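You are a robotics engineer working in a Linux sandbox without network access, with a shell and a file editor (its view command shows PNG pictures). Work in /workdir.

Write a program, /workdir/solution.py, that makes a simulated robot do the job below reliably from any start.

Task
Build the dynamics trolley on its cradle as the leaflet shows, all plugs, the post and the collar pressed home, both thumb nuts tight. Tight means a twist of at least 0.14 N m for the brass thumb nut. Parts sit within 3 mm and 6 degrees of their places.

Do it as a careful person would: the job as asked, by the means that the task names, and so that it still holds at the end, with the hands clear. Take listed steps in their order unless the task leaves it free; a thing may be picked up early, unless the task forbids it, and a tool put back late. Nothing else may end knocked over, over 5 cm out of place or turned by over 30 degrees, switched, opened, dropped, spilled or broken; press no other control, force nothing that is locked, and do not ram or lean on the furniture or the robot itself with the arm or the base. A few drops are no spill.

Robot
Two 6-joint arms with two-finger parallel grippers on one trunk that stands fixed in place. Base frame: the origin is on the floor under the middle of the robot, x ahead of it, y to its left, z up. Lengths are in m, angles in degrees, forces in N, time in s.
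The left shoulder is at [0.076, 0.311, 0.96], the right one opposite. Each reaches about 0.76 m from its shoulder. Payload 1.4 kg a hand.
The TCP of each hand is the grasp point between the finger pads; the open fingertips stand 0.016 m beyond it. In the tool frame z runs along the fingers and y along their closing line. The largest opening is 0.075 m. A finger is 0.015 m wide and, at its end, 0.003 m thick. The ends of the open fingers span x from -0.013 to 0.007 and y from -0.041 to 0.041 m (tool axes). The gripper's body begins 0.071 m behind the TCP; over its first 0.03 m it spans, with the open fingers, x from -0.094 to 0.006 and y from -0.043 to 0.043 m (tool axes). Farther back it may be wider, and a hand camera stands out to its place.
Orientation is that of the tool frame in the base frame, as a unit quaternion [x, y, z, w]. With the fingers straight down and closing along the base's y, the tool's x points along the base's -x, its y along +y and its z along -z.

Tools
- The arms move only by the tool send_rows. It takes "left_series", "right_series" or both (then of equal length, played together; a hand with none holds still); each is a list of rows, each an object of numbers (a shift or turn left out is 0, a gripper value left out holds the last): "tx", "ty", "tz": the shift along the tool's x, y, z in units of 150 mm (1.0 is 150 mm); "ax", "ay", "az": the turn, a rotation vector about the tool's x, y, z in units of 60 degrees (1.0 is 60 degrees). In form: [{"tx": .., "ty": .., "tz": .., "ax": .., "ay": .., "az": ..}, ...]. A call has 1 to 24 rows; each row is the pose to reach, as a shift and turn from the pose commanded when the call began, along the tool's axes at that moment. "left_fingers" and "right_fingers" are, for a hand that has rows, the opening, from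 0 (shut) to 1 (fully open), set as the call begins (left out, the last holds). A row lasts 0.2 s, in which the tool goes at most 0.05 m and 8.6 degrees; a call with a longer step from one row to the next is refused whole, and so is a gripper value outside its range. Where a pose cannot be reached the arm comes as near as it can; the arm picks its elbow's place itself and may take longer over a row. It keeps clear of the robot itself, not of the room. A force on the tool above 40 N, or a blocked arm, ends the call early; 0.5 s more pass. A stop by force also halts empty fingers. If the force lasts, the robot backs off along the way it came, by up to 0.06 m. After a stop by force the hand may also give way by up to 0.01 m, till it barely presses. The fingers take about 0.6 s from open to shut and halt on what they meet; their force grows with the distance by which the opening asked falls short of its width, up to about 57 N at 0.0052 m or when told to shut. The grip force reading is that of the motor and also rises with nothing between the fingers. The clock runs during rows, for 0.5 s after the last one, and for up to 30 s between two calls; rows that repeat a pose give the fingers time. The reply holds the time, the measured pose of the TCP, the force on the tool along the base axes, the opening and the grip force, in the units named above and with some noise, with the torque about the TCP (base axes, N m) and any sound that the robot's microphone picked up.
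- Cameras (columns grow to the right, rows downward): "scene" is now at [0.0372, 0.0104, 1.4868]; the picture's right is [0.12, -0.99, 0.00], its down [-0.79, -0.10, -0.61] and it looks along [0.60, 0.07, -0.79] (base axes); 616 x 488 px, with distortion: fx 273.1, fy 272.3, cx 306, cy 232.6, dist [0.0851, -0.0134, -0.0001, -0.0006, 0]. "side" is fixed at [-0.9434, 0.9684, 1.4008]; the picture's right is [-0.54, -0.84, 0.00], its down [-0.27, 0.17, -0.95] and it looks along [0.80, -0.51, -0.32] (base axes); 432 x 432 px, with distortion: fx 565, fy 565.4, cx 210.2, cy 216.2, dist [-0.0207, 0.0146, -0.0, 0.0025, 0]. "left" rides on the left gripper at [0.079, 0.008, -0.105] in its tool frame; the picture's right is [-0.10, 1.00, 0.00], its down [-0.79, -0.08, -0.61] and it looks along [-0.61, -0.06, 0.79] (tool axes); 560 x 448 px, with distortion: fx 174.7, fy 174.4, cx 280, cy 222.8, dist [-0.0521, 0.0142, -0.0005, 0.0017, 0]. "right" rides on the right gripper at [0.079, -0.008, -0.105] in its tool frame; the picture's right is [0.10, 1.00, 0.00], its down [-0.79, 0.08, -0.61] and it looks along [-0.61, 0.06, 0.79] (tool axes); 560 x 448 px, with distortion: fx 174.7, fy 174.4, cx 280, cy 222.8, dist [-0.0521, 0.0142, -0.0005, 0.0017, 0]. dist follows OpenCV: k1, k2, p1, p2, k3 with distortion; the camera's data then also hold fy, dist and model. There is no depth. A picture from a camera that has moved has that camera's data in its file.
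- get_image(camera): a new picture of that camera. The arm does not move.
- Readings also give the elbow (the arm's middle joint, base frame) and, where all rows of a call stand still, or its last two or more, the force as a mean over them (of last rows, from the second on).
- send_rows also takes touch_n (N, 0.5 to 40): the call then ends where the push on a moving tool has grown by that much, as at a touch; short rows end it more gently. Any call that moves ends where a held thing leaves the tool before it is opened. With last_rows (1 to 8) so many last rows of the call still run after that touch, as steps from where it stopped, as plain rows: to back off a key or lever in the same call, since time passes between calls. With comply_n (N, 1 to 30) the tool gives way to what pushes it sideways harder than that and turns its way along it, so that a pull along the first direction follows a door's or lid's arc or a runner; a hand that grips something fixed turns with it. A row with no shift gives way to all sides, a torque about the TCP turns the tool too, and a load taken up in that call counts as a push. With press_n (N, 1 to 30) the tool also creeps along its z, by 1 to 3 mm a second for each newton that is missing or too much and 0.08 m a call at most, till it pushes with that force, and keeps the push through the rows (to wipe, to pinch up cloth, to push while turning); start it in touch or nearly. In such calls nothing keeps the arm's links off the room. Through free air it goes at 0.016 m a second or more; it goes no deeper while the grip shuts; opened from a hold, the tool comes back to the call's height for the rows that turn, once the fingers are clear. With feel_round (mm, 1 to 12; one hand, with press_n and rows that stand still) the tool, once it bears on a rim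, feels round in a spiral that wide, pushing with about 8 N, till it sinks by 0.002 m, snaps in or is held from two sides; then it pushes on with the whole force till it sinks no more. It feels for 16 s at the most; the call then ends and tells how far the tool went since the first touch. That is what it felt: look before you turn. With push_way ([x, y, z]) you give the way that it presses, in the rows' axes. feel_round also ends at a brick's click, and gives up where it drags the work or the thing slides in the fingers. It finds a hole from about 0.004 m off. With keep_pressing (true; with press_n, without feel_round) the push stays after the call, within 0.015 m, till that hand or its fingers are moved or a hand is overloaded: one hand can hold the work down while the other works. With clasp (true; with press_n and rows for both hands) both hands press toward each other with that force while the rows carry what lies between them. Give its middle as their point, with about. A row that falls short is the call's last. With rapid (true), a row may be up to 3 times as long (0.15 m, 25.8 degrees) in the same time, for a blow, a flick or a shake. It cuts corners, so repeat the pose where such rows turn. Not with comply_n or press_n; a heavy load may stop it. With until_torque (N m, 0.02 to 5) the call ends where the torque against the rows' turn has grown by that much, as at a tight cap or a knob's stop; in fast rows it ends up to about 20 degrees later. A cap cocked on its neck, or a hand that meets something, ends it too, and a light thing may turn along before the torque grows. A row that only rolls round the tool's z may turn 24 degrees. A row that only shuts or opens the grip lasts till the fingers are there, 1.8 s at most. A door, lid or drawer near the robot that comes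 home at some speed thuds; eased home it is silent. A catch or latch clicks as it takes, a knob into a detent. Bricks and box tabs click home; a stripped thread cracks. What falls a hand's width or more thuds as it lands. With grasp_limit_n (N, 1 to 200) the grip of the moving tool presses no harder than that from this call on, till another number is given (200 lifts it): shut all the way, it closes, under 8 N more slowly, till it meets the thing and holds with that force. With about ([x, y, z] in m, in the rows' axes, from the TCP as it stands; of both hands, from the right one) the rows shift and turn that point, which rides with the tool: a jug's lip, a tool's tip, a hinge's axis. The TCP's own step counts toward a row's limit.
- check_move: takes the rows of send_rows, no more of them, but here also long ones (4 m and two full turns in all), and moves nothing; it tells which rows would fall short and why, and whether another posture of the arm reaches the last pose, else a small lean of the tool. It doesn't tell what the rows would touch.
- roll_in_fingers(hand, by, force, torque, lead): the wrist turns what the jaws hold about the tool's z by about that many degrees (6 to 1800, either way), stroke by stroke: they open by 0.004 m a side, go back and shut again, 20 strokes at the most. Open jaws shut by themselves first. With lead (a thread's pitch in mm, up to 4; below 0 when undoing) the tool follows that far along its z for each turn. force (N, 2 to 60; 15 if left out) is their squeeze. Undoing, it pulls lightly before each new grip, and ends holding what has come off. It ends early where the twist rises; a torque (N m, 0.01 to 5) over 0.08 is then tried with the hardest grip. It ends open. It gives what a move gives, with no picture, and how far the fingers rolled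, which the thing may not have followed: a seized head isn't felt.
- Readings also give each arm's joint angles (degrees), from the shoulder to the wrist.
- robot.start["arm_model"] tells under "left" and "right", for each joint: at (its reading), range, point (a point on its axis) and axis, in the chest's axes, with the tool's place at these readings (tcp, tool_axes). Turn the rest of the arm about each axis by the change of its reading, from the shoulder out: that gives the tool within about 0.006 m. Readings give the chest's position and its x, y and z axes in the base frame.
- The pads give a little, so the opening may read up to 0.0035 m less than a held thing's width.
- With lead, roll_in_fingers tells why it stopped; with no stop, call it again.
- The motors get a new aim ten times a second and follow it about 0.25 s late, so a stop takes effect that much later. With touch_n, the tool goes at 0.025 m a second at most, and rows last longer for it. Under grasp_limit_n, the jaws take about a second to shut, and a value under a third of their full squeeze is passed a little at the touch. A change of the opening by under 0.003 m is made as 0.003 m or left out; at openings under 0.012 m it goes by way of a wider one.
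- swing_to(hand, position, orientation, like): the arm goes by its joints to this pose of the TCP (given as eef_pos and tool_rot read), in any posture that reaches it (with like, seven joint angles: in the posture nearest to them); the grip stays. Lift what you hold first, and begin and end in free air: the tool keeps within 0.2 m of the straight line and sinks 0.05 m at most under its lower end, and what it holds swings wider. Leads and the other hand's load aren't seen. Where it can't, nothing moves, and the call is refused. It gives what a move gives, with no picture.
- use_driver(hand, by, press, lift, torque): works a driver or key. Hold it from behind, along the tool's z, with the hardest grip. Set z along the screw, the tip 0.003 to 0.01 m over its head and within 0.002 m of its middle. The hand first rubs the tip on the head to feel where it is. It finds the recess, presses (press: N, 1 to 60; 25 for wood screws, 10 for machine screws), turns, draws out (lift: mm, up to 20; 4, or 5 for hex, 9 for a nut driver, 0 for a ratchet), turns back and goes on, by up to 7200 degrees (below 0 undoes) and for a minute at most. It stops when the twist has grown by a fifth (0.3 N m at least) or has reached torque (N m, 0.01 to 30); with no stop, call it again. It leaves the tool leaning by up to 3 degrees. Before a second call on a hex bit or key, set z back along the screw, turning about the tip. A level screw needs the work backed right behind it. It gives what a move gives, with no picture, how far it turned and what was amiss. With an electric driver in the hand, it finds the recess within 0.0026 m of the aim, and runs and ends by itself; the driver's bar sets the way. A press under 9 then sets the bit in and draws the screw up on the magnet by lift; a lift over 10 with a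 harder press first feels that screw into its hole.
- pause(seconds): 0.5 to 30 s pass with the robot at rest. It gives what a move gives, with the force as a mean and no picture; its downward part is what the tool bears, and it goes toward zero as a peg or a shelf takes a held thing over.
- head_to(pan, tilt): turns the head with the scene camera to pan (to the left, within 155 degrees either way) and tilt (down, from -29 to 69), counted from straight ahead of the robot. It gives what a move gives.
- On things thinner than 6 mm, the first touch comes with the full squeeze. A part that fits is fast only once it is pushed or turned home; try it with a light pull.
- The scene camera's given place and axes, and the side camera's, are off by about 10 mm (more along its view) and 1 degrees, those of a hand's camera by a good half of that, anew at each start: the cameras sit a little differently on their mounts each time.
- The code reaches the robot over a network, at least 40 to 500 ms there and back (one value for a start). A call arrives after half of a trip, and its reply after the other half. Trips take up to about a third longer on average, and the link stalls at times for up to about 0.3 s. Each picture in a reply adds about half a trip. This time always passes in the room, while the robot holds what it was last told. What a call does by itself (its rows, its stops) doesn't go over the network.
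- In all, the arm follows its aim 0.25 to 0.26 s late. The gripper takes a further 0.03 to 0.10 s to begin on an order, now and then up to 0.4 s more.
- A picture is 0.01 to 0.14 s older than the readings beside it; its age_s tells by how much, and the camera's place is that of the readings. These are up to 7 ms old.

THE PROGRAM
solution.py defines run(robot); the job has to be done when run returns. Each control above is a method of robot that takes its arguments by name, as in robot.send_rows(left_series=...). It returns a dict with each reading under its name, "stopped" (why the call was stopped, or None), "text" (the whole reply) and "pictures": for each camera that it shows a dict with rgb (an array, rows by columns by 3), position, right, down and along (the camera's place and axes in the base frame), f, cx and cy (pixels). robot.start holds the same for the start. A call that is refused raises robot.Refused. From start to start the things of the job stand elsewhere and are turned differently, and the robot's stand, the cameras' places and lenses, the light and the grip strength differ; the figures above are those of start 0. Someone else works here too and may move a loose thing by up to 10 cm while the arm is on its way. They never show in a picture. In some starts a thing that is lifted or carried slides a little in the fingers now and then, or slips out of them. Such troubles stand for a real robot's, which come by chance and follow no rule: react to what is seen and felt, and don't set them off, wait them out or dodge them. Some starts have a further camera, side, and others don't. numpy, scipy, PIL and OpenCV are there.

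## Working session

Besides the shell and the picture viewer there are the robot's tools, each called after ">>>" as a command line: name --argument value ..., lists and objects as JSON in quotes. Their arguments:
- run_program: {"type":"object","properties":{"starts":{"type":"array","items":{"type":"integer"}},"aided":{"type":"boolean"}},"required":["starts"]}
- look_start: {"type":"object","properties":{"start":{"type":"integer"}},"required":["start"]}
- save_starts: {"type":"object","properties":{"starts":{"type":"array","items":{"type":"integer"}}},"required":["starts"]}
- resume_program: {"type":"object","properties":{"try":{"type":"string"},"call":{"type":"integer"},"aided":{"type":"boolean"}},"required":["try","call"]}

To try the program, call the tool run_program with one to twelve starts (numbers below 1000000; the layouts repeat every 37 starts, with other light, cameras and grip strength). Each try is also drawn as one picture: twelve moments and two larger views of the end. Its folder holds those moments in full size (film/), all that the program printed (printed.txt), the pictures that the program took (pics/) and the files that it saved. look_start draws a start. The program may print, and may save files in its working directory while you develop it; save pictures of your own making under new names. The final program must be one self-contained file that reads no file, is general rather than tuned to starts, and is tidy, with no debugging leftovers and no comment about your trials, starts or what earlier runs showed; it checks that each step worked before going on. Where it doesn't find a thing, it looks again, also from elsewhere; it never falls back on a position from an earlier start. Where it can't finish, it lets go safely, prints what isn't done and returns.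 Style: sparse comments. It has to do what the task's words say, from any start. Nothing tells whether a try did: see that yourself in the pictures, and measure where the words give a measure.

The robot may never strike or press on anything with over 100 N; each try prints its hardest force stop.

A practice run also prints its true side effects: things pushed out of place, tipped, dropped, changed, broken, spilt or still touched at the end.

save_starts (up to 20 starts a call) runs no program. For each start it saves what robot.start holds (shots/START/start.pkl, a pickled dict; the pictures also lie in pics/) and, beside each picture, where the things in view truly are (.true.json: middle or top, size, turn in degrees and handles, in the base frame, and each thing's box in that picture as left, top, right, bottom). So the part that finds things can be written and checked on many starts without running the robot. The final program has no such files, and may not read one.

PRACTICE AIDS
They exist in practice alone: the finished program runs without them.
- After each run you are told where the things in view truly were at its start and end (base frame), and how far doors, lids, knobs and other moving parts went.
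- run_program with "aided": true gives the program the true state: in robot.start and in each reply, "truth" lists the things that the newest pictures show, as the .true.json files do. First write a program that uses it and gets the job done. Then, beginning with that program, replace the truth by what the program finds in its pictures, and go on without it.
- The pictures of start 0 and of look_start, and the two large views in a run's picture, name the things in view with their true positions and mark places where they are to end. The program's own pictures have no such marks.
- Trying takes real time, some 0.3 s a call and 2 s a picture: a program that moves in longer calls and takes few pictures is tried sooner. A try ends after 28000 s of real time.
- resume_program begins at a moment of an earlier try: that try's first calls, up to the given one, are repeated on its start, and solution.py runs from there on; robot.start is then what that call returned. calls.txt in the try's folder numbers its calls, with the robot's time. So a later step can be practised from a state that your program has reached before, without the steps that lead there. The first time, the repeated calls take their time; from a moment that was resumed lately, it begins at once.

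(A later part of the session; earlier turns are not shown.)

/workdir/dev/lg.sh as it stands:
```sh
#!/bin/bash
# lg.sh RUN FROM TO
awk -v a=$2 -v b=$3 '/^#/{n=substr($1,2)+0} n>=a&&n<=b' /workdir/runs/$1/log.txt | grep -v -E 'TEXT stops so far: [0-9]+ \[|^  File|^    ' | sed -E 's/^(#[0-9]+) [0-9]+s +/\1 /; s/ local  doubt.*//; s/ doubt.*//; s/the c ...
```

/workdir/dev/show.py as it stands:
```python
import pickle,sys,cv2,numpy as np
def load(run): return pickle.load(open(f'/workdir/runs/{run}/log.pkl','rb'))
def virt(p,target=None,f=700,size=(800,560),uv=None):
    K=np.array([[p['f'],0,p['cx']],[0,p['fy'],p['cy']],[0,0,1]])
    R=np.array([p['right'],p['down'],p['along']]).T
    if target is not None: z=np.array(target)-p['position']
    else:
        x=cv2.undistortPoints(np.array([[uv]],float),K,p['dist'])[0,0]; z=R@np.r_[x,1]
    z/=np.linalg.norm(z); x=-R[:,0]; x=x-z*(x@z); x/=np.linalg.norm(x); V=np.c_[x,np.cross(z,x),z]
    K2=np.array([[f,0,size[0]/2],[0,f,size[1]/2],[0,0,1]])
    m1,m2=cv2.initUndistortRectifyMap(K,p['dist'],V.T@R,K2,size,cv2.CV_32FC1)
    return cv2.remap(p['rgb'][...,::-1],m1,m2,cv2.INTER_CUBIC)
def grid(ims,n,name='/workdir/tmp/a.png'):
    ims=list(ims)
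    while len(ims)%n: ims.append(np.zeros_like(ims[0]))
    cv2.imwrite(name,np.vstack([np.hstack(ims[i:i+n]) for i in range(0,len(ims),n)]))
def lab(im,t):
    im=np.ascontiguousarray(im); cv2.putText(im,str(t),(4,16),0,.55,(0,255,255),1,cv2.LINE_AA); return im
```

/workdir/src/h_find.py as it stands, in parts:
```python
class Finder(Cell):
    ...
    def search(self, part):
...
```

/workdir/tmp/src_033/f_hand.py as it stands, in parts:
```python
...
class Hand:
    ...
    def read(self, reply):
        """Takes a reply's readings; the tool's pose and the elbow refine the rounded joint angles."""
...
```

>>> run_program --starts '[113,120,125,132,141,144,117,126]' --aided true

```text
start 113: the program ran to its end; ended at 2560 s after 1612 calls; force stops 0; side effects: none; picture: runs/033_start113/film.png
truly, at the start (base frame, m): wheel set middle [0.524, 0.461, 0.785], turned -93.0 degrees; wheel set middle [0.519, 0.384, 0.785], turned -93.0 degrees; ballast block middle [0.632, 0.439, 0.772], turned -93.0 degrees; trolley deck middle [0.694, 0.375, 0.779], turned -93.0 degrees; brass mass middle [0.499, -0.173, 0.776], turned 176.0 degrees; brass mass middle [0.493, -0.253, 0.776], turned 176.0 degrees; red mass middle [0.488, -0.333, 0.777], turned 176.0 degrees; timing card middle [0.628, -0.262, 0.789], turned -94.0 degrees; axle keeper middle [0.484, 0.305, 0.764], turned -93.0 degrees; brass thumb nut middle [0.424, -0.163, 0.769], turned 176.0 degrees; axle keeper middle [0.544, 0.301, 0.764], turned -93.0 degrees; brass thumb nut middle [0.42, -0.228, 0.769], turned 176.0 degrees; mass post middle [0.413, -0.333, 0.778], turned 176.0 degrees; grip collar middle [0.416, -0.283, 0.769], turned 176.0 degrees; card clip middle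 [0.569, -0.173, 0.773], turned -94.0 degrees; red buffer middle [0.559, -0.332, 0.766], turned -94.0 degrees
truly, at the end (base frame, m): wheel set middle [0.587, -0.038, 0.786], turned -90.0 degrees; wheel set middle [0.588, 0.138, 0.786], turned -90.0 degrees; ballast block middle [0.588, 0.05, 0.789], turned -90.0 degrees; trolley deck middle [0.588, 0.051, 0.812], turned -89.0 degrees; brass mass middle [0.587, 0.05, 0.823], turned -165.0 degrees; brass mass middle [0.587, 0.05, 0.83], turned -149.0 degrees; red mass middle [0.587, 0.05, 0.839], turned -149.0 degrees; timing card middle [0.583, 0.14, 0.86], turned -89.0 degrees; axle keeper middle [0.588, 0.138, 0.792], turned -90.0 degrees; brass thumb nut middle [0.588, 0.102, 0.818], turned -141.0 degrees; axle keeper middle [0.588, -0.038, 0.792], turned -90.0 degrees; brass thumb nut middle [0.588, -0.002, 0.818], turned 170.0 degrees; mass post middle [0.587, 0.05, 0.836], turned 164.0 degrees; grip collar middle [0.587, 0.05, 0.852], turned 165.0 degrees; card clip middle [0.585, 0.14, 0.828], turned 91.0 degrees; red buffer middle [0.587, -0.08, 0.795], turned -90.0 degrees
#1612 2560s END

start 120: the program ran to its end; ended at 3381 s after 1726 calls; force stops 0; side effects: none; picture: runs/033_start120/film.png
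truly, at the start (base frame, m): wheel set middle [0.448, 0.379, 0.785], turned -91.0 degrees; wheel set middle [0.446, 0.301, 0.785], turned -91.0 degrees; ballast block middle [0.557, 0.36, 0.772], turned -91.0 degrees; trolley deck middle [0.621, 0.299, 0.779], turned -91.0 degrees; brass mass middle [0.504, -0.232, 0.776], turned -173.0 degrees; brass mass middle [0.514, -0.312, 0.776], turned -173.0 degrees; red mass middle [0.525, -0.391, 0.777], turned -173.0 degrees; timing card middle [0.648, -0.294, 0.789], turned -83.0 degrees; axle keeper middle [0.414, 0.221, 0.764], turned -91.0 degrees; brass thumb nut middle [0.429, -0.237, 0.769], turned -173.0 degrees; axle keeper middle [0.431, 0.163, 0.749], turned 175.0 degrees; brass thumb nut middle [0.437, -0.301, 0.769], turned -173.0 degrees; mass post middle [0.451, -0.405, 0.778], turned -173.0 degrees; grip collar middle [0.444, -0.356, 0.769], turned -173.0 degrees; card clip middle [0.573, -0.218, 0.773], turned -83.0 degrees; red buffer middle [0.593, -0.376, 0.766], turned -83.0 degrees
truly, at the end (base frame, m): wheel set middle [0.588, -0.088, 0.786], turned -90.0 degrees; wheel set middle [0.588, 0.088, 0.786], turned -90.0 degrees; ballast block middle [0.588, 0.0, 0.789], turned -90.0 degrees; trolley deck middle [0.588, 0.0, 0.812], turned -90.0 degrees; brass mass middle [0.588, -0.001, 0.823], turned -150.0 degrees; brass mass middle [0.588, -0.001, 0.83], turned -150.0 degrees; red mass middle [0.588, -0.001, 0.839], turned -136.0 degrees; timing card middle [0.588, 0.089, 0.86], turned 90.0 degrees; axle keeper middle [0.587, -0.089, 0.792], turned -90.0 degrees; brass thumb nut middle [0.588, 0.051, 0.818], turned 171.0 degrees; axle keeper middle [0.588, 0.087, 0.792], turned -90.0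 degrees; brass thumb nut middle [0.587, -0.053, 0.818], turned -157.0 degrees; mass post middle [0.588, -0.001, 0.836], turned -133.0 degrees; grip collar middle [0.588, -0.001, 0.852], turned -127.0 degrees; card clip middle [0.588, 0.09, 0.827], turned -90.0 degrees; red buffer middle [0.587, -0.13, 0.795], turned -90.0 degrees
#1726 3381s END

start 125: the program ran to its end; ended at 2942 s after 1456 calls; force stops 0; side effects: none; picture: runs/033_start125/film.png
truly, at the start (base frame, m): wheel set middle [0.506, 0.447, 0.785], turned -96.0 degrees; wheel set middle [0.497, 0.369, 0.785], turned -96.0 degrees; ballast block middle [0.614, 0.419, 0.772], turned -96.0 degrees; trolley deck middle [0.672, 0.352, 0.779], turned -96.0 degrees; brass mass middle [0.538, -0.191, 0.776], turned -172.0 degrees; brass mass middle [0.548, -0.27, 0.776], turned -172.0 degrees; red mass middle [0.559, -0.35, 0.777], turned -172.0 degrees; timing card middle [0.682, -0.252, 0.789], turned -82.0 degrees; axle keeper middle [0.459, 0.292, 0.764], turned -96.0 degrees; brass thumb nut middle [0.463, -0.196, 0.769], turned -172.0 degrees; axle keeper middle [0.518, 0.286, 0.764], turned -96.0 degrees; brass thumb nut middle [0.471, -0.261, 0.769], turned -172.0 degrees; mass post middle [0.486, -0.365, 0.778], turned -172.0 degrees; grip collar middle [0.479, -0.315, 0.769], turned -172.0 degrees; card clip middle [0.606, -0.177, 0.773], turned -82.0 degrees; red buffer middle [0.628, -0.335, 0.766], turned -82.0 degrees
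truly, at the end (base frame, m): wheel set middle [0.578, -0.029, 0.794], turned 96.0 degrees; wheel set middle [0.544, 0.144, 0.792], turned -80.0 degrees; ballast block middle [0.561, 0.057, 0.795], turned -79.0 degrees; trolley deck middle [0.558, 0.058, 0.818], turned -78.0 degrees; brass mass middle [0.538, -0.191, 0.776], turned -172.0 degrees; brass mass middle [0.549, -0.27, 0.776], turned -172.0 degrees; red mass middle [0.559, -0.349, 0.777], turned -172.0 degrees; timing card middle [0.682, -0.252, 0.789], turned -82.0 degrees; axle keeper middle [0.544, 0.144, 0.797], turned -79.0 degrees; brass thumb nut middle [0.548, 0.109, 0.823], turned -122.0 degrees; axle keeper middle [0.577, -0.029, 0.8], turned -79.0 degrees; brass thumb nut middle [0.568, 0.007, 0.825], turned -151.0 degrees; mass post middle [0.442, 0.199, 0.746], turned -55.0 degrees; grip collar middle [0.479, -0.315, 0.769], turned -172.0 degrees; card clip middle [0.606, -0.176, 0.773], turned -82.0 degrees; red buffer middle [0.585, -0.069, 0.804], turned -79.0 degrees
lib.Trouble: fitting the post failed

start 132: the program ran to its end; ended at 3369 s after 2169 calls; force stops 0; side effects: none; picture: runs/033_start132/film.png
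truly, at the start (base frame, m): wheel set middle [0.479, 0.347, 0.785], turned -96.0 degrees; wheel set middle [0.471, 0.269, 0.785], turned -96.0 degrees; ballast block middle [0.587, 0.32, 0.772], turned -96.0 degrees; trolley deck middle [0.645, 0.254, 0.779], turned -96.0 degrees; brass mass middle [0.549, -0.288, 0.776], turned 177.0 degrees; brass mass middle [0.545, -0.368, 0.776], turned 177.0 degrees; red mass middle [0.541, -0.448, 0.777], turned 177.0 degrees; timing card middle [0.68, -0.375, 0.789], turned -93.0 degrees; axle keeper middle [0.371, 0.202, 0.749], turned -114.0 degrees; brass thumb nut middle [0.475, -0.279, 0.769], turned 177.0 degrees; axle keeper middle [0.493, 0.186, 0.764], turned -96.0 degrees; brass thumb nut middle [0.471, -0.344, 0.769], turned 177.0 degrees; mass post middle [0.465, -0.449, 0.778], turned 177.0 degrees; grip collar middle [0.468, -0.399, 0.769], turned 177.0 degrees; card clip middle [0.619, -0.287, 0.773], turned -93.0 degrees; red buffer middle [0.611, -0.446, 0.766], turned -93.0 degrees
truly, at the end (base frame, m): wheel set middle [0.587, -0.138, 0.786], turned -90.0 degrees; wheel set middle [0.588, 0.039, 0.786], turned 90.0 degrees; ballast block middle [0.588, -0.049, 0.789], turned -90.0 degrees; trolley deck middle [0.587, -0.05, 0.812], turned -90.0 degrees; brass mass middle [0.587, -0.05, 0.823], turned -150.0 degrees; brass mass middle [0.587, -0.05, 0.83], turned -152.0 degrees; red mass middle [0.587, -0.05, 0.839], turned -134.0 degrees; timing card middle [0.587, 0.04, 0.86], turned 90.0 degrees; axle keeper middle [0.587, 0.038, 0.792], turned -90.0 degrees; brass thumb nut middle [0.587, 0.002, 0.818], turned 168.0 degrees; axle keeper middle [0.588, -0.138, 0.792], turned -90.0 degrees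; brass thumb nut middle [0.588, -0.102, 0.818], turned -178.0 degrees; mass post middle [0.587, -0.05, 0.835], turned -137.0 degrees; grip collar middle [0.587, -0.05, 0.852], turned -123.0 degrees; card clip middle [0.587, 0.04, 0.827], turned -90.0 degrees; red buffer middle [0.588, -0.179, 0.796], turned -90.0 degrees
#2169 3369s END

start 141: the program ran to its end; ended at 3607 s after 1775 calls; force stops 0; side effects: none; picture: runs/033_start141/film.png
truly, at the start (base frame, m): wheel set middle [0.491, 0.499, 0.785], turned -91.0 degrees; wheel set middle [0.491, 0.421, 0.785], turned -91.0 degrees; ballast block middle [0.601, 0.483, 0.772], turned -91.0 degrees; trolley deck middle [0.666, 0.422, 0.779], turned -91.0 degrees; brass mass middle [0.493, -0.138, 0.776], turned -171.0 degrees; brass mass middle [0.506, -0.217, 0.776], turned -171.0 degrees; red mass middle [0.519, -0.296, 0.777], turned -171.0 degrees; timing card middle [0.639, -0.195, 0.789], turned -81.0 degrees; axle keeper middle [0.46, 0.341, 0.764], turned -91.0 degrees; brass thumb nut middle [0.418, -0.145, 0.769], turned -171.0 degrees; axle keeper middle [0.473, 0.27, 0.749], turned 29.0 degrees; brass thumb nut middle [0.428, -0.209, 0.769], turned -171.0 degrees; mass post middle [0.445, -0.313, 0.778], turned -171.0 degrees; grip collar middle [0.437, -0.264, 0.769], turned -171.0 degrees; card clip middle [0.561, -0.122, 0.773], turned -81.0 degrees; red buffer middle [0.587, -0.279, 0.766], turned -81.0 degrees
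truly, at the end (base frame, m): wheel set middle [0.587, 0.012, 0.786], turned -91.0 degrees; wheel set middle [0.588, 0.188, 0.786], turned -90.0 degrees; ballast block middle [0.588, 0.1, 0.789], turned -90.0 degrees; trolley deck middle [0.588, 0.101, 0.812], turned -89.0 degrees; brass mass middle [0.588, 0.101, 0.823], turned -150.0 degrees; brass mass middle [0.587, 0.101, 0.83], turned -151.0 degrees; red mass middle [0.587, 0.101, 0.839], turned -134.0 degrees; timing card middle [0.585, 0.19, 0.86], turned 90.0 degrees; axle keeper middle [0.587, 0.012, 0.792], turned -90.0 degrees; brass thumb nut middle [0.588, 0.152, 0.818], turned -120.0 degrees; axle keeper middle [0.588, 0.188, 0.792], turned -90.0 degrees; brass thumb nut middle [0.588, 0.048, 0.818], turned -155.0 degrees; mass post middle [0.588, 0.101, 0.836], turned -86.0 degrees; grip collar middle [0.587, 0.101, 0.852], turned -143.0 degrees; card clip middle [0.586, 0.191, 0.828], turned -89.0 degrees; red buffer middle [0.587, -0.029, 0.795], turned -90.0 degrees
#1775 3607s END

start 144: the program ran to its end; ended at 2626 s after 1664 calls; force stops 0; side effects: none; picture: runs/033_start144/film.png
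truly, at the start (base frame, m): wheel set middle [0.473, 0.341, 0.785], turned -90.0 degrees; wheel set middle [0.473, 0.263, 0.785], turned -90.0 degrees; ballast block middle [0.583, 0.325, 0.772], turned -90.0 degrees; trolley deck middle [0.648, 0.265, 0.779], turned -90.0 degrees; brass mass middle [0.507, -0.286, 0.776], turned -179.0 degrees; brass mass middle [0.508, -0.366, 0.776], turned -179.0 degrees; red mass middle [0.508, -0.446, 0.777], turned -179.0 degrees; timing card middle [0.643, -0.365, 0.789], turned -89.0 degrees; axle keeper middle [0.443, 0.182, 0.764], turned -90.0 degrees; brass thumb nut middle [0.432, -0.282, 0.769], turned -179.0 degrees; axle keeper middle [0.58, 0.121, 0.749], turned 31.0 degrees; brass thumb nut middle [0.432, -0.347, 0.769], turned -179.0 degrees; mass post middle [0.433, -0.452, 0.778], turned -179.0 degrees; grip collar middle [0.433, -0.402, 0.769], turned -179.0 degrees; card clip middle [0.577, -0.28, 0.773], turned -89.0 degrees; red buffer middle [0.578, -0.44, 0.766], turned -89.0 degrees
truly, at the end (base frame, m): wheel set middle [0.587, -0.138, 0.786], turned -90.0 degrees; wheel set middle [0.588, 0.038, 0.786], turned 90.0 degrees; ballast block middle [0.588, -0.05, 0.789], turned -90.0 degrees; trolley deck middle [0.588, -0.051, 0.812], turned -90.0 degrees; brass mass middle [0.588, -0.051, 0.823], turned -148.0 degrees; brass mass middle [0.588, -0.051, 0.83], turned -135.0 degrees; red mass middle [0.588, -0.051, 0.839], turned -135.0 degrees; timing card middle [0.588, 0.039, 0.859], turned 90.0 degrees; brass thumb nut middle [0.588, 0.002, 0.818], turned -161.0 degrees; axle keeper middle [0.588, 0.038, 0.792], turned -90.0 degrees; brass thumb nut middle [0.588, -0.102, 0.818], turned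 -154.0 degrees; mass post middle [0.588, -0.051, 0.835], turned -120.0 degrees; grip collar middle [0.588, -0.051, 0.852], turned -135.0 degrees; card clip middle [0.588, 0.04, 0.827], turned -90.0 degrees; red buffer middle [0.587, -0.179, 0.796], turned -90.0 degrees; tow hitch middle [0.588, 0.079, 0.796], turned -90.0 degrees
#1664 2626s END

start 117: the program ran to its end; ended at 2531 s after 1522 calls; force stops 0; side effects: none; picture: runs/033_start117/film.png
truly, at the start (base frame, m): wheel set middle [0.423, 0.441, 0.785], turned -90.0 degrees; wheel set middle [0.423, 0.363, 0.785], turned -90.0 degrees; ballast block middle [0.533, 0.425, 0.772], turned -90.0 degrees; trolley deck middle [0.598, 0.365, 0.779], turned -90.0 degrees; brass mass middle [0.473, -0.185, 0.776], turned 180.0 degrees; brass mass middle [0.473, -0.265, 0.776], turned 180.0 degrees; red mass middle [0.473, -0.345, 0.777], turned 180.0 degrees; timing card middle [0.608, -0.265, 0.789], turned -90.0 degrees; axle keeper middle [0.403, 0.508, 0.749], turned -149.0 degrees; brass thumb nut middle [0.398, -0.18, 0.769], turned 180.0 degrees; axle keeper middle [0.549, 0.221, 0.749], turned -167.0 degrees; brass thumb nut middle [0.398, -0.245, 0.769], turned 180.0 degrees; mass post middle [0.398, -0.35, 0.778], turned 180.0 degrees; grip collar middle [0.398, -0.3, 0.769], turned 180.0 degrees; card clip middle [0.543, -0.18, 0.773], turned -90.0 degrees; red buffer middle [0.543, -0.34, 0.766], turned -90.0 degrees
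truly, at the end (base frame, m): wheel set middle [0.537, -0.038, 0.786], turned 90.0 degrees; wheel set middle [0.539, 0.138, 0.786], turned 89.0 degrees; ballast block middle [0.538, 0.05, 0.789], turned -91.0 degrees; trolley deck middle [0.538, 0.05, 0.812], turned -89.0 degrees; brass mass middle [0.538, 0.05, 0.823], turned -167.0 degrees; brass mass middle [0.537, 0.05, 0.83], turned -149.0 degrees; red mass middle [0.537, 0.05, 0.839], turned -150.0 degrees; timing card middle [0.537, 0.141, 0.86], turned -89.0 degrees; axle keeper middle [0.538, 0.138, 0.792], turned 90.0 degrees; brass thumb nut middle [0.538, 0.102, 0.818], turned -143.0 degrees; axle keeper middle [0.537, -0.038, 0.792], turned 90.0 degrees; brass thumb nut middle [0.538, -0.002, 0.818], turned 176.0 degrees; mass post middle [0.538, 0.05, 0.835], turned -169.0 degrees; grip collar middle [0.538, 0.05, 0.852], turned -112.0 degrees; card clip middle [0.537, 0.14, 0.827], turned -89.0 degrees; red buffer middle [0.537, -0.08, 0.795], turned -90.0 degrees
#1522 2531s END

start 126: the program ran to its end; ended at 1517 s after 883 calls; force stops 0; side effects: tr chassis tipped; tr chassis on the floor; tr wheels0 on the floor; tr keeper0 on the floor; tr wheels1 on the floor; tr keeper1 on the floor; picture: runs/033_start126/film.png
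truly, at the start (base frame, m): wheel set middle [0.435, 0.35, 0.785], turned -85.0 degrees; wheel set middle [0.443, 0.273, 0.785], turned -85.0 degrees; ballast block middle [0.546, 0.345, 0.772], turned -85.0 degrees; trolley deck middle [0.617, 0.292, 0.779], turned -85.0 degrees; brass mass middle [0.517, -0.291, 0.776], turned 180.0 degrees; brass mass middle [0.517, -0.371, 0.776], turned 180.0 degrees; red mass middle [0.516, -0.451, 0.777], turned 180.0 degrees; timing card middle [0.652, -0.372, 0.789], turned -90.0 degrees; axle keeper middle [0.412, 0.131, 0.749], turned -5.0 degrees; brass thumb nut middle [0.442, -0.285, 0.769], turned 180.0 degrees; axle keeper middle [0.48, 0.195, 0.764], turned -85.0 degrees; brass thumb nut middle [0.442, -0.35, 0.769], turned 180.0 degrees; mass post middle [0.441, -0.455, 0.778], turned 180.0 degrees; grip collar middle [0.441, -0.405, 0.769], turned 180.0 degrees; card clip middle [0.587, -0.286, 0.773], turned -90.0 degrees; red buffer middle [0.586, -0.446, 0.766], turned -90.0 degrees
truly, at the end (base frame, m): wheel set middle [0.645, 0.393, 0.035], turned -5.0 degrees; wheel set middle [0.471, 0.421, 0.036], turned -5.0 degrees; ballast block middle [0.221, 0.054, 0.056], turned 3.0 degrees; trolley deck middle [0.617, 0.292, 0.779], turned -85.0 degrees; brass mass middle [0.517, -0.291, 0.776], turned 180.0 degrees; brass mass middle [0.517, -0.371, 0.776], turned 180.0 degrees; red mass middle [0.516, -0.451, 0.777], turned 180.0 degrees; timing card middle [0.652, -0.372, 0.789], turned -90.0 degrees; axle keeper middle [0.471, 0.419, 0.031], turned 170.0 degrees; brass thumb nut middle [0.442, -0.285, 0.769], turned 180.0 degrees; axle keeper middle [0.645, 0.389, 0.031], turned -10.0 degrees;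 brass thumb nut middle [0.442, -0.35, 0.769], turned 180.0 degrees; mass post middle [0.441, -0.455, 0.778], turned 180.0 degrees; grip collar middle [0.441, -0.405, 0.769], turned 180.0 degrees; card clip middle [0.587, -0.286, 0.773], turned -90.0 degrees; red buffer middle [0.586, -0.446, 0.766], turned -90.0 degrees
lib.Trouble: fitting the tow eye failed
```

```bash
cd /workdir; for s in 113 120 125 132 141 144 117 126; do echo == $s; grep -E "TROUBLE" runs/033_start$s/log.txt | cut -c1-220; done
```

```text
== 113
#1459 2319s TROUBLE Trouble the right fingers do not get to the card close_on59<grasp76<pick_up17<bring48<fit119
#1482 2358s TROUBLE Trouble the right fingers do not get to the card close_on59<grasp76<pick_up17<bring48<fit119
#1504 2391s TROUBLE Trouble the right fingers do not get to the card close_on59<grasp76<pick_up17<bring48<fit119
== 120
#492 920s TROUBLE Trouble the buffer is not home confirm568<fit121
#1487 2897s TROUBLE Trouble the clip does not go in insert308<bring54<fit119
#1504 2932s TROUBLE Trouble the left fingers do not get to the clip close_on59<hand_over166<bring53<fit119
== 125
#1257 2545s TROUBLE Trouble the post is not home confirm568<fit121
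#1278 2592s TROUBLE Trouble the left arm is held up follow149<travel204<insert296<bring54<fit119
#1369 2755s TROUBLE Trouble the post has come out of its seat press_home489<insert302<bring54<fit119
#1372 2761s TROUBLE Trouble the post cannot be set in with this grip insert294<bring54<fit119
#1375 2766s TROUBLE Trouble the post cannot be set in with this grip insert294<bring54<fit119
#1400 2823s TROUBLE Trouble the left fingers missed the post shut41<close_on60<grasp76<pick_up17<bring48<fit119
#1419 2863s TROUBLE Trouble the left fingers missed the post shut41<close_on60<grasp76<pick_up17<bring48<fit119
#1436 2900s TROUBLE Trouble the left fingers missed the post shut41<close_on60<grasp76<pick_up17<bring48<fit119
#1456 2942s TROUBLE Trouble the left fingers missed the post shut41<close_on60<grasp76<pick_up17<bring48<fit119
== 132
#492 611s TROUBLE Trouble the wheel set does not go in insert308<bring54<fit119
#1942 2984s TROUBLE Trouble the collar is not where it was approach70<grasp76<pick_up17<bring48<fit119
== 141
#259 537s TROUBLE Trouble the left arm fell short send132<follow145<slide160<advance52<close_on56<hand_over166<bring53<fit119
#272 557s TROUBLE Trouble the left arm fell short send132<follow145<slide160<advance52<close_on56<hand_over166<bring53<fit119
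#1211 2496s TROUBLE Trouble the post has come out of its seat press_home489<insert302<bring54<fit119
#1514 3062s TROUBLE Trouble the left fingers do not get to the collar close_on59<grasp76<pick_up17<bring48<fit119
#1613 3258s TROUBLE Trouble the left fingers do not get to the card close_on59<grasp76<pick_up17<bring48<fit119
#1637 3315s TROUBLE Trouble the left fingers do not get to the card close_on59<grasp76<pick_up17<bring48<fit119
== 144
#328 514s TROUBLE Trouble the right fingers do not get to the keeper close_on59<hand_over166<bring53<fit119
#648 910s TROUBLE Trouble the buffer cannot be set in with this grip insert294<bring54<fit119
== 117
#393 649s TROUBLE Trouble the left arm stopped: stopped in row 1 (left hand): the arm was blocked (hand on something outside); the commanded pose is now the measured one send129<push262<press509<press_home484<insert302<b
== 126
#288 440s TROUBLE Trouble the keeper cannot be set in with this grip insert294<bring54<fit119
#563 813s TROUBLE Trouble the right arm stopped: stopped in row 5 (right hand): the held thing left the tool; the commanded pose is now the measured one send129<follow145<travel204<insert296<bring54<fit119
#678 981s TROUBLE Trouble the tow eye has come out of its seat press_home489<insert302<bring54<fit119
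#682 991s TROUBLE Trouble the left arm stopped: stopped in row 22 (left hand): the held thing left the tool; the commanded pose is now the measured one send129<follow145<travel204<set_down197<bring40<fit119
#739 1141s TROUBLE Trouble the tow eye was not found search289<refind304<bring45<fit119
#765 1206s TROUBLE Trouble no grip brings the tow eye to its place pick_up16<bring48<fit119
#784 1256s TROUBLE Trouble no grip brings the tow eye to its place pick_up16<bring48<fit119
#834 1393s TROUBLE Trouble the tow eye was not found search289<refind304<bring45<fit119
#873 1492s TROUBLE Trouble the tow eye was not found search289<refind304<bring45<fit119
#883 1516s TROUBLE Trouble no grip brings the tow eye to its place pick_up16<bring48<fit119
```

```bash
cd /workdir && bash dev/lg.sh 033_start126 520 690 | cut -c1-200
```

```text
#534 swept 18 [-0.4 -0.4 8.3]2 T[-3.1 -2.6 8.3]/0 F[0 -1 2]
#536 gauge 6.3 [-2.1 -1.2 3.4]2 T[-3.1 -1.6 6.3]/1 F[1 0 8]
#536 ENTER keeper True [-2.1 -1.2 3.4]2 T[-3.1 -1.6 6.3]/1 F[1 0 8] lean 59
#539 press [0 -0 -11] [-4.5 -0.2 -1.9]3 T[-3.1 -1.6 4.3]/1 F[-0 1 14] [-0 1 14]
#540 TEXT heard: snap [0.8 -1.3 18.5]
#540 press [0 -0 -15] [-7.0 1.2 -10.2]3 T[-3.1 -1.6 0.3]/0 F[1 -1 18] [1 -1 18]
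#542 HOME keeper True [-0.5 -0.5 0.4]2 T[-3.1 -1.6 0.3]/0 F[-2 2 1]
#544 DONE 4 keeper
#544 PLAN tow eye 5.9 [('r', 17, 49)] 2s
#546 look r board 0.80 tow eye 0.79
#550 look r board 0.81 tow eye 0.75
#558 closed 17.0/17.4 [-0.1 0 0.2][-0.1 -0.4 0.1]
#559 look r board 0.78 tow eye 0.61
#563 TEXT stopped in row 5 (right hand): the held thing left the tool;  [-0.5 0.4 -0.8]
#563 FOLLOW [43.1 58.2 58.4 15.9 121.3 27.5] [-48.2 -32.4 51.1 -26.2 -34.7 -33.8]
#563 TROUBLE Trouble the right arm stopped: stopped in row 5 (right hand): the held thing left the tool;  send129<follow145<travel204<insert296<bring54<fit119
Fitting the tow eye, attempt 1: the right arm stopped: stopped in row 5 (right hand): the held thing left the tool; .
#572 look r cradle 0.74
#574 look r cradle 0.74
#574 pins tow eye kept
#574 inspect tow eye [620.0 -383.0 758.0] True [589.2 -368.5 777.3][68.6 69.3 70.3]
#574 PLAN tow eye 8.3 [('r', 17, 21), ('l', 17, 119)] 0s
#576 look r wheel set 0.66 tow eye 0.80
#580 look r wheel set 0.62 tow eye 0.76
#586 closed 17.3/17.4 [-0.8 0.1 -1.2][0.2 -0.2 0.3]
#587 look r wheel set 0.51 tow eye 0.76
#593 locate rl 0.59 moved [0.3 0.4 -0.3][1.6 -1.3 -1.5] T? 
#596 locate rl 0.62 moved [0 0.4 -0.3][-0.4 0.4 -0.2] T? 
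#599 closed 16.7/17.4 [0.4 1.4 -2.2][-0.1 0.1 -0.1]
#600 look r tow eye 0.63 tow eye 0.63
#601 look l tow eye 0.61 tow eye 0.61
#605 locate lr 0.63 moved [0.3 0.5 -0.3][-0.3 -0.3 -0.7] T? 
#610 locate lr 0.56 moved [-0.2 -0.9 0.6][0.1 0.2 0.5] T? 
#613 locate lr 0.52 moved [0 -0.3 -0.1][-0.7 0.1 0.2] T? 
#619 ready [1.9 -0.6 16.1]1 T? F[-4 2 -0]
#620 sunk [1.9 -0.6 9.1]0 T? F[-7 3 1]
#638 swept 18 [0.6 -2.8 9.8]1 T? F[1 -1 4]
#640 gauge 9.9 [-1.4 -4.3 7.2]1 T? F[0 0 11]
#640 ENTER tow eye False [-1.4 -4.3 7.2]1 T? F[0 0 11] lean 30
#641 sunk [-0.9 -3.3 12.1]1 T? F[6 -4 -0]
#648 settle 1.32 in 6
#648 ready [1.7 -0.1 15.1]1 T? F[2 -1 -0]
#649 sunk [0.4 0.3 10.5]1 T? F[-2 2 2]
#665 swept 16 [-0.6 0.8 8.0]1 T? F[4 -3 2]
#667 gauge 6.2 [-1.9 0.1 3.2]1 T? F[2 -2 11]
#667 ENTER tow eye True [-1.9 0.1 3.2]1 T? F[2 -2 11] lean 31
#671 press [0 -0 -11] [-5.0 -1.0 0.3]1 T? F[0 1 17] [0 1 17]
#672 press [0 -0 -15] [-7.9 0.5 -3.7]1 T? F[1 0 22] [1 0 22]
#673 press [0 -0 -19] [-10.6 1.7 -11.2]1 T? F[-2 2 26] [-2 2 26]
#674 press [0 -0 -22] [-11.6 1.9 -13.1]2 T? F[-1 1 31] [-1 1 31]
#675 press [3 -1 -25] [-11.2 2.2 -14.4]2 T? F[-5 2 34] [-5 2 34]
#678 locate l 0.56 moved [0.2 -0.5 3.1][3.2 -0.9 0.2] T? 
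#678 TROUBLE Trouble the tow eye has come out of its seat press_home489<insert302<bring54<fit119
Fitting the tow eye, attempt 2: the tow eye has come out of its seat.
#682 TEXT heard: thud, thud, thud | stopped in row 22 (left hand): the held thing left the tool;  [1.5 -0.1 -0.1]
#682 FOLLOW [27.1 41.2 87.5 49.1 62.1 -84.0] [0.1 -3.3 -8.9 9.1 4.4 12.1]
#682 TROUBLE Trouble the left arm stopped: stopped in row 22 (left hand): the held thing left the tool;  send129<follow145<travel204<set_down197<bring40<fit119
Fitting the tow eye, attempt 3: the left arm stopped: stopped in row 22 (left hand): the held thing left the tool; .
#683 TEXT heard: thud, thud [2.4 0.2 -0.6]
```

```bash
cd /workdir && bash dev/lg.sh 033_start125 1180 1400 | cut -c1-200
```

```text
#1180 look r board 0.69 post 0.27
#1182 look r board 0.75 post 0.18
#1187 settle 1.05 in 4
#1188 closed 11.1/11.2 [-0.7 -0.8 -0.6][0.2 -0.4 0]
#1189 look r board 0.72 post 0.24
#1198 locate rl 0.53 moved [-0.9 -2.0 -0.5][5.8 0 0.1] T[1.6 3.6 0.3]/1 
#1201 locate rl 0.44 moved [0.1 0.4 0.3][-0.3 0.1 -0.3] T[1.4 3.7 -0.6]/6 
#1205 ready [1.2 0.7 18.6]0 T[1.8 4.5 18.4]/6 F[-4 -3 0]
#1206 sunk [-0.1 -0.2 11.1]1 T[1.8 4.5 11.4]/6 F[-2 -1 2]
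#1223 swept 17 [-0.1 -0.1 10.8]1 T[0.8 4.5 11.4]/6 F[2 2 1]
#1225 gauge 8.1 [-1.8 0.8 5.2]1 T[1.8 4.5 7.4]/6 F[-0 0 10]
#1225 ENTER post True [-1.8 0.8 5.2]1 T[1.8 4.5 7.4]/6 F[-0 0 10] lean 44
#1228 press [0 0 -11] [-3.5 -1.4 1.0]1 T[1.8 4.5 7.4]/6 F[-1 -1 16] [-1 -1 16]
#1229 press [0 0 -15] [-5.6 -3.2 -3.1]2 T[1.8 4.5 7.4]/6 F[-1 -1 22] [-1 -1 22]
#1230 press [2 1 -19] [-7.5 -3.1 -10.4]3 T[1.8 4.5 7.4]/6 F[-3 -2 26] [-3 -2 26]
#1231 press [5 3 -22] [-7.8 -2.5 -11.3]3 T[1.8 4.5 7.4]/6 F[-10 -7 30] [-10 -7 30]
#1234 locate r 0.43 moved [0.3 1.4 0.1][0.2 -0.2 0.1] T[0.5 2.9 0]/6 
#1234 HOME post False [1.3 1.4 7.3]0 T[1.8 4.4 7.4]/6 F[-4 -3 2]
#1237 look r cradle 0.55
#1237 locate r 0.41 moved [0.5 0.4 -0.3][1.8 -0.5 -0.1] T[-1.1 1.8 0.3]/2 
#1237 REVIEW post 0.41 [2.0 1.3 7.1]2 T[0.4 3.0 7.4]/2
#1237 POKE post
#1241 look l cradle 0.61 post 0.00
#1248 press [0 -0 -11] [2.0 1.3 7.0]2 T[0.4 1.8 3.3]/2 [-0 -0 14]
#1249 press [0 -0 -15] [2.0 1.3 7.0]2 T[1.4 1.8 3.3]/3 [-0 0 20]
#1250 press [0 -0 -19] [2.0 1.3 7.0]2 T[1.4 1.8 3.3]/3 [0 -1 24]
#1251 press [2 -1 -22] [2.0 1.3 7.0]2 T[1.4 1.8 3.3]/3 [-4 2 29]
#1252 press [6 -3 -25] [2.0 1.3 7.0]2 T[0.4 0.8 3.3]/3 [-6 3 33]
#1257 look l cradle 0.63
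#1257 locate l 0.30 moved [-0.1 1.8 -7.0][-1.8 -2.8 0] T[-2.4 -2.9 3.3]/2 
#1257 REVIEW post 0.30 [3.4 2.7 0.1]4 T[0.4 0.6 3.3]/2
#1257 TROUBLE Trouble the post is not home confirm568<fit121
Fitting the post, attempt 1: the post is not home.
#1262 look l cradle 0.64 post 0.66
#1264 TRUTH mass post [-5 -3 7] [0.589, 0.05, 0.839] -133.0 2
#1264 look l cradle 0.58 post 0.27
#1264 pins post kept
#1264 PLAN post 2.6 [('l', 11, 37)] 0s
#1266 look l cradle 0.62 post 0.36
#1270 look l cradle 0.61 post 0.32
#1275 closed 10.8/11.2 [-1.1 -5.6 -0.5][1.0 0 0.2]
#1276 look l cradle 0.58 post 0.54
#1278 FOLLOW [25.7 55.1 48.6 43.1 88.1 -4.3] [-0.1 2.0 1.7 -2.6 -0.2 -0.2]
#1278 TROUBLE Trouble the left arm is held up follow149<travel204<insert296<bring54<fit119
Fitting the post, attempt 2: the left arm is held up.
#1286 TRUTH wheel set [-7 2 6] [0.582, 0.139, 0.792] -90.0 11
#1286 TRUTH ballast block [-9 2 4] [0.581, 0.051, 0.793] -90.0 4
#1286 TRUTH axle keeper [-7 3 6] [0.582, 0.139, 0.798] -90.0 4
#1286 TRUTH red buffer [-9 2 2] [0.58, -0.078, 0.797] -90.0 4
#1286 look l cradle 0.07 post 0.61
#1288 look l cradle 0.19 post 0.00
#1288 pins post kept
#1288 PLAN post 2.8 [('l', 11, 37)] 0s
#1290 look l cradle 0.17 post 0.00
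#1293 look l cradle 0.11 post 0.00
#1299 settle 1.36 in 4
#1300 closed 10.8/11.2 [-1.1 -2.5 -0.7][-0.4 0.3 0.5]
#1301 look l cradle 0.34 post 0.55
#1307 TRUTH wheel set [-8 12 8] [0.58, -0.027, 0.795] 92.0 27
#1307 TRUTH wheel set [-1 11 29] [0.588, 0.148, 0.815] -91.0 9
#1307 TRUTH ballast block [-5 11 19] [0.584, 0.06, 0.808] -93.0 11
#1307 TRUTH trolley deck [-2 9 18] [0.587, 0.058, 0.83] -92.0 11
#1307 TRUTH axle keeper [-1 11 29] [0.588, 0.147, 0.821] -93.0 10
#1307 TRUTH brass thumb nut [1 7 23] [0.59, 0.108, 0.842] -136.0 11
#1307 TRUTH axle keeper [-9 12 9] [0.58, -0.027, 0.801] -93.0 11
#1307 TRUTH brass thumb nut [-4 8 12] [0.585, 0.005, 0.83] -164.0 11
#1307 TRUTH red buffer [-11 11 4] [0.578, -0.069, 0.799] -93.0 11
#1308 TRUTH wheel set [-8 12 8] [0.58, -0.027, 0.795] 92.0 27
#1308 TRUTH wheel set [-1 11 29] [0.588, 0.148, 0.815] -91.0 9
#1308 TRUTH axle keeper [-1 11 29] [0.588, 0.147, 0.821] -93.0 10
#1308 TRUTH brass thumb nut [1 7 23] [0.59, 0.108, 0.842] -136.0 11
#1308 TRUTH axle keeper [-9 11 9] [0.58, -0.028, 0.801] -93.0 11
#1308 TRUTH brass thumb nut [-4 8 12] [0.585, 0.005, 0.83] -164.0 11
#1308 locate lr 0.26 moved [1.7 -0.2 3.1][1.3 -1.8 -5.9] T[-2.5 0.8 0.5]/14 
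#1310 TRUTH wheel set [-7 6 6] [0.581, -0.033, 0.793] 93.0 30
#1310 TRUTH wheel set [-1 5 12] [0.588, 0.142, 0.798] -91.0 13
#1310 TRUTH ballast block [-6 5 9] [0.584, 0.054, 0.798] -92.0 10
#1310 TRUTH trolley deck [-1 5 9] [0.588, 0.054, 0.821] -92.0 10
#1310 TRUTH axle keeper [-1 5 12] [0.588, 0.142, 0.804] -92.0 9
#1310 TRUTH brass thumb nut [2 4 10] [0.591, 0.105, 0.829] -135.0 10
#1310 TRUTH axle keeper [-8 5 6] [0.581, -0.034, 0.798] -93.0 10
#1310 TRUTH red buffer [-9 5 5] [0.58, -0.075, 0.8] -92.0 10
#1311 TRUTH wheel set [-7 6 5] [0.581, -0.033, 0.792] 93.0 30
#1311 TRUTH wheel set [-1 5 12] [0.588, 0.142, 0.798] -91.0 13
#1311 TRUTH axle keeper [-1 5 12] [0.588, 0.142, 0.804] -92.0 9
#1311 TRUTH axle keeper [-8 5 6] [0.581, -0.034, 0.798] -93.0 9
#1311 locate lr 0.32 moved [0.2 0.2 -0.2][0.6 -0.4 4.3] T[-4.5 -0.5 -1.0]/11 
#1318 settle 10.60 in 6
#1318 ready [5.3 -3.8 15.9]3 T[1.1 -2.4 13.2]/10 F[6 -1 -4]
#1319 sunk [6.8 -1.2 8.7]2 T[3.1 -0.4 9.2]/8 F[-7 6 0]
#1326 swept 7 [6.2 2.3 7.5]3 T[2.1 -0.4 7.2]/8 F[7 -3 4]
#1328 gauge inf [4.5 2.2 3.8]3 T[1.1 -0.4 7.2]/8 F[-6 4 10]
#1328 ENTER post False [4.5 2.2 3.8]3 T[1.1 -0.4 7.2]/8 F[-6 4 10] lean 26
#1330 sunk [5.4 0.8 10.9]3 T[1.1 -0.4 7.2]/8 F[9 -4 -3]
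#1337 settle 3.95 in 6
#1337 ready [-2.1 -0.9 12.3]1 T[-5.9 -1.4 8.2]/7 F[8 -3 -5]
#1338 sunk [-2.2 -0.9 8.1]1 T[-5.9 -1.4 8.2]/7 F[4 1 5]
#1357 swept 19 [-1.3 1.4 8.1]2 T[-4.9 -1.4 7.2]/6 F[7 -2 4]
#1359 TRUTH wheel set [-9 -0 2] [0.579, -0.039, 0.789] 94.0 34
#1359 TRUTH ballast block [-10 0 3] [0.579, 0.049, 0.792] -90.0 6
#1359 gauge 5.2 [-2.3 1.4 4.5]2 T[-4.9 -0.4 7.2]/6 F[-0 1 11]
#1359 ENTER post True [-2.3 1.4 4.5]2 T[-4.9 -0.4 7.2]/6 F[-0 1 11] lean 24
#1362 press [0 -0 -11] [-3.9 1.7 1.5]3 T[-4.9 -0.4 7.2]/6 F[2 -1 19] [2 -1 19]
#1363 press [0 -0 -15] [-6.5 3.1 -2.5]3 T[-4.9 -0.4 7.2]/6 F[-4 2 22] [-4 2 22]
#1364 press [0 -0 -19] [-8.2 4.2 -9.7]3 T[-4.9 -0.4 7.2]/6 F[-4 1 26] [-4 1 26]
#1365 press [0 -0 -22] [-8.9 3.6 -11.3]4 T[-4.9 -0.4 7.2]/6 F[-6 3 30] [-6 3 30]
#1366 press [0 -0 -25] [-9.1 3.7 -12.8]4 T[-3.9 -0.4 6.2]/6 F[-3 1 34] [-3 1 34]
#1369 locate l 0.53 moved [0.4 0.5 -1.1][1.0 0 -0.2] T[-7.0 -3.4 2.8]/6 
#1369 TROUBLE Trouble the post has come out of its seat press_home489<insert302<bring54<fit119
Fitting the post, attempt 3: the post has come out of its seat.
#1372 PLAN post inf [('l', 11, 24)] 0s
#1372 TROUBLE Trouble the post cannot be set in with this grip insert294<bring54<fit119
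Fitting the post, attempt 4: the post cannot be set in with this grip.
#1375 PLAN post inf [('l', 11, 23)] 0s
#1375 TROUBLE Trouble the post cannot be set in with this grip insert294<bring54<fit119
Fitting the post, attempt 5: the post cannot be set in with this grip.
#1385 TRUTH wheel set [-11 10 7] [0.578, -0.029, 0.794] 96.0 35
#1385 TRUTH wheel set [-45 8 6] [0.544, 0.144, 0.792] -80.0 12
#1385 TRUTH ballast block [-29 9 6] [0.561, 0.057, 0.795] -79.0 6
#1385 TRUTH trolley deck [-31 9 6] [0.558, 0.058, 0.818] -78.0 6
#1385 TRUTH axle keeper [-45 8 5] [0.544, 0.144, 0.797] -79.0 9
#1385 TRUTH brass thumb nut [-41 9 4] [0.548, 0.109, 0.823] -122.0 6
#1385 TRUTH axle keeper [-12 11 8] [0.577, -0.029, 0.8] -79.0 6
#1385 TRUTH brass thumb nut [-21 11 7] [0.568, 0.007, 0.825] -151.0 6
#1385 TRUTH mass post [20 12 -22] [0.442, 0.199, 0.746] -55.0 90
#1385 TRUTH red buffer [-4 12 9] [0.585, -0.069, 0.804] -79.0 6
#1385 look l cradle 0.40 post 0.36
#1387 TRUTH wheel set [-11 10 8] [0.578, -0.029, 0.794] 96.0 35
#1387 TRUTH wheel set [-45 8 6] [0.544, 0.144, 0.792] -80.0 12
#1387 TRUTH axle keeper [-45 8 5] [0.544, 0.144, 0.797] -79.0 9
#1387 TRUTH brass thumb nut [-41 9 4] [0.548, 0.109, 0.823] -122.0 6
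#1387 TRUTH axle keeper [-12 11 8] [0.577, -0.029, 0.8] -79.0 6
#1387 TRUTH brass thumb nut [-21 11 7] [0.568, 0.007, 0.825] -151.0 6
#1387 look l cradle 0.20 post 0.00
#1387 pins post kept
#1387 PLAN post 2.8 [('l', 11, 23)] 1s
#1389 TRUTH wheel set [-11 10 7] [0.578, -0.029, 0.794] 96.0 35
#1389 TRUTH wheel set [-45 8 6] [0.544, 0.144, 0.792] -80.0 12
#1389 TRUTH axle keeper [-45 8 5] [0.544, 0.144, 0.797] -79.0 9
#1389 TRUTH brass thumb nut [-41 9 5] [0.548, 0.109, 0.823] -122.0 6
#1389 TRUTH axle keeper [-12 11 8] [0.577, -0.029, 0.8] -79.0 6
#1389 TRUTH brass thumb nut [-21 11 7] [0.568, 0.007, 0.825] -151.0 6
#1389 look l cradle 0.36 post 0.00
#1391 TRUTH wheel set [-11 10 7] [0.578, -0.029, 0.794] 96.0 35
#1391 TRUTH wheel set [-45 8 6] [0.544, 0.144, 0.792] -80.0 12
#1391 TRUTH axle keeper [-45 8 5] [0.544, 0.144, 0.797] -79.0 9
#1391 TRUTH brass thumb nut [-41 9 5] [0.548, 0.109, 0.823] -122.0 6
#1391 TRUTH axle keeper [-12 11 8] [0.577, -0.029, 0.8] -79.0 6
#1391 TRUTH brass thumb nut [-21 11 7] [0.568, 0.007, 0.825] -151.0 6
#1391 look l cradle 0.41 post 0.00
#1399 settle 2.04 in 4
#1400 closed 0.0/11.2 [2.4 0.4 1.0][-0.3 0.4 0.1]
#1400 TROUBLE Trouble the left fingers missed the post shut41<close_on60<grasp76<pick_up17<bring48<fit119
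Fitting the post, attempt 6: the left fingers missed the post.
```

```bash
cd /workdir && cat > tmp/pr.py <<'EOF'
import sys,glob,re
for run in sys.argv[1:]:
  for d in sorted(glob.glob(f'/workdir/runs/{run}_start*')):
    out=[];cur=[];name=None;snap=False
    try: L=open(d+'/log.txt').read().split('\n')
    except: continue
    for l in L:
        m=re.search(r'(ENTER|POKE) (\D+?)( True| False|$)',l)
        if m:
            if cur: out.append((name,cur,snap,kind,lean))
            name=m[2];cur=[];snap=False;kind=m[1][0]; lean=(re.search(r'lean (\d+)',l) or [0,'-'])[1]
        if 'heard' in l and 'snap' in l: snap=True
        m=re.search(r'press \[(\S+) (\S+) (\S+)\].*T(\S*.*?)(/\d+)? (F\[.*\] )?\[(\S+) (\S+) (\S+)\]$',l)
        if m: cur.append((-int(m[3]),int(m[9]),(m[4].strip('[]').split() or ['?'])[-1]+(m[5] or '')))
    if cur: out.append((name,cur,snap,kind,lean))
    print(d.split('/')[-1])
    for name,cur,snap,kind,lean in out: print(f'   {kind} {name:8s} lean {lean:3s}',snap,' '.join(f'{a}/{b}:{c}' for a,b,c in cur))
EOF
python3 tmp/pr.py 033
```

```text
033_start113
   E keeper   lean 50  True 11/16:3.6/1 15/20:0.6/0
   E keeper   lean 32  True 11/15:3.4/1 15/21:0.4/1
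   E tow eye  lean 18  True 11/15:?
   E buffer   lean 29  True 11/15:4.5/1 15/20:0.5/1
   E post     lean 48  True 11/15:1.0/2
   E clip     lean 59  False 11/15:4.6/1 15/20:1.6/3 19/24:1.6/3
   E collar   lean 49  True 11/17:1.5/2
033_start117
   E keeper   lean 39  False 11/15:4.3/0 15/21:4.3/0 19/26:4.3/0 22/29:4.3/0 25/34:4.3/0
   P keeper   lean -   True 11/17:2.4/4 15/20:0.4/0
   E keeper   lean 61  True 11/14:4.3/2 15/18:0.3/2
   E tow eye  lean 45  True 11/14:? 15/20:? 19/24:? 22/29:? 25/32:? 28/36:?
   E buffer   lean 18  True 11/16:3.9/1 15/20:-0.1/1
   E post     lean 39  True 11/15:-0.6/1
   E clip     lean 59  True 11/15:0.2/1
   E collar   lean 39  True 11/16:1.2/0
033_start120
   E keeper   lean 59  True 11/13:1.5/1 15/21:0.5/1
   E keeper   lean 28  True 11/15:2.6/2 15/22:0.6/2
   E tow eye  lean 60  False 11/15:? 15/20:?
   P tow eye  lean -   True 11/15:? 15/20:?
   E buffer   lean 21  False 11/14:4.7/2 15/19:1.7/3 19/25:1.7/3 22/28:1.7/3 25/32:1.7/3 28/36:0.7/3
   P buffer   lean -   True 11/14:1.3/3 15/19:0.3/0
   E post     lean 38  True 11/14:0.6/1
   E clip     lean 30  True 11/16:0.3/1
   E collar   lean 39  True 11/18:1.4/1
033_start125
   E keeper   lean 51  True 11/15:4.9/1 15/20:0.9/1
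   E keeper   lean 18  True 11/14:4.8/2 15/21:0.8/1
   E tow eye  lean 20  True 11/14:? 15/20:?
   E buffer   lean 28  True 11/17:4.0/1 15/21:-0.0/0
   E post     lean 44  False 11/16:7.4/6 15/22:7.4/6 19/26:7.4/6 22/30:7.4/6
   P post     lean -   False 11/14:3.3/2 15/20:3.3/3 19/24:3.3/3 22/29:3.3/3 25/33:3.3/3
   E post     lean 24  False 11/19:7.2/6 15/22:7.2/6 19/26:7.2/6 22/30:7.2/6 25/34:6.2/6
033_start126
   E keeper   lean 29  True 11/16:4.5/1 15/20:0.5/1
   E keeper   lean 59  True 11/14:4.3/1 15/18:0.3/0
   E tow eye  lean 31  False 11/17:? 15/22:? 19/26:? 22/31:? 25/34:?
033_start132
   E keeper   lean 60  True 11/16:0.8/2
   E keeper   lean 52  True 11/18:3.6/3 15/21:3.6/3 19/24:0.6/3
   E tow eye  lean 51  False 11/14:? 15/22:? 19/26:?
   P tow eye  lean -   True 11/14:?
   E buffer   lean 30  True 11/14:1.6/2
   E post     lean 39  True 11/15:4.0/3 15/22:4.0/3 19/25:1.0/2
   E clip     lean 54  False 11/15:2.9/4 15/23:2.9/4 19/25:2.9/4
   P clip     lean -   True 11/15:2.6/4 15/19:1.6/2
   E collar   lean 39  True 11/15:2.6/2 15/22:1.6/1
033_start141
   E keeper   lean 42  True 11/16:3.6/1 15/19:0.6/1
   E keeper   lean 21  True 11/15:4.1/2 15/20:0.1/2
   E tow eye  lean 19  True 11/16:? 15/20:?
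   E buffer   lean 40  True 11/16:3.8/1 15/21:-0.2/0
   E post     lean 74  False 11/16:12.0/14
   E post     lean 60  True 11/15:0.1/1
   E clip     lean 60  True 11/13:4.9/2 15/18:0.9/2
   E collar   lean 48  True 11/15:1.0/2
033_start144
   E keeper   lean 50  True 11/16:0.2/1
   E keeper   lean 49  True 11/14:2.2/2 15/20:0.2/2
   E tow eye  lean 52  True 11/15:?
   E buffer   lean 28  True 11/15:0.7/2
   E post     lean 31  True 11/15:0.6/1
   E clip     lean 49  True 11/16:4.5/0 15/20:0.5/0
   E collar   lean 39  True 11/16:1.3/1
```

```bash
cd /workdir && cat tmp/sh.py; ls runs/033_start126/ov | awk -F. '$1>=570 && $1<=690' | tr '\n' ' '; python3 tmp/sh.py 4 033_start126:572,574,580,587,592,593,609,610,613,667,678
```

```text
import sys; sys.path.insert(0,'/workdir/dev')
from show import grid,lab
import cv2,glob
ims=[]
for a in sys.argv[2:]:
    run,ns=a.split(':'); d=glob.glob(f'/workdir/runs/{run}')[0]
    for n in ns.split(','): ims.append(cv2.imread(f'{d}/ov/{int(n):04d}.jpg'))
grid(ims,int(sys.argv[1]))
0572.jpg 0574.jpg 0576.jpg 0580.jpg 0587.jpg 0592.jpg 0593.jpg 0595.jpg 0596.jpg 0600.jpg 0601.jpg 0604.jpg 0605.jpg 0609.jpg 0610.jpg 0612.jpg 0613.jpg 0640.jpg 0667.jpg 0678.jpg 
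```

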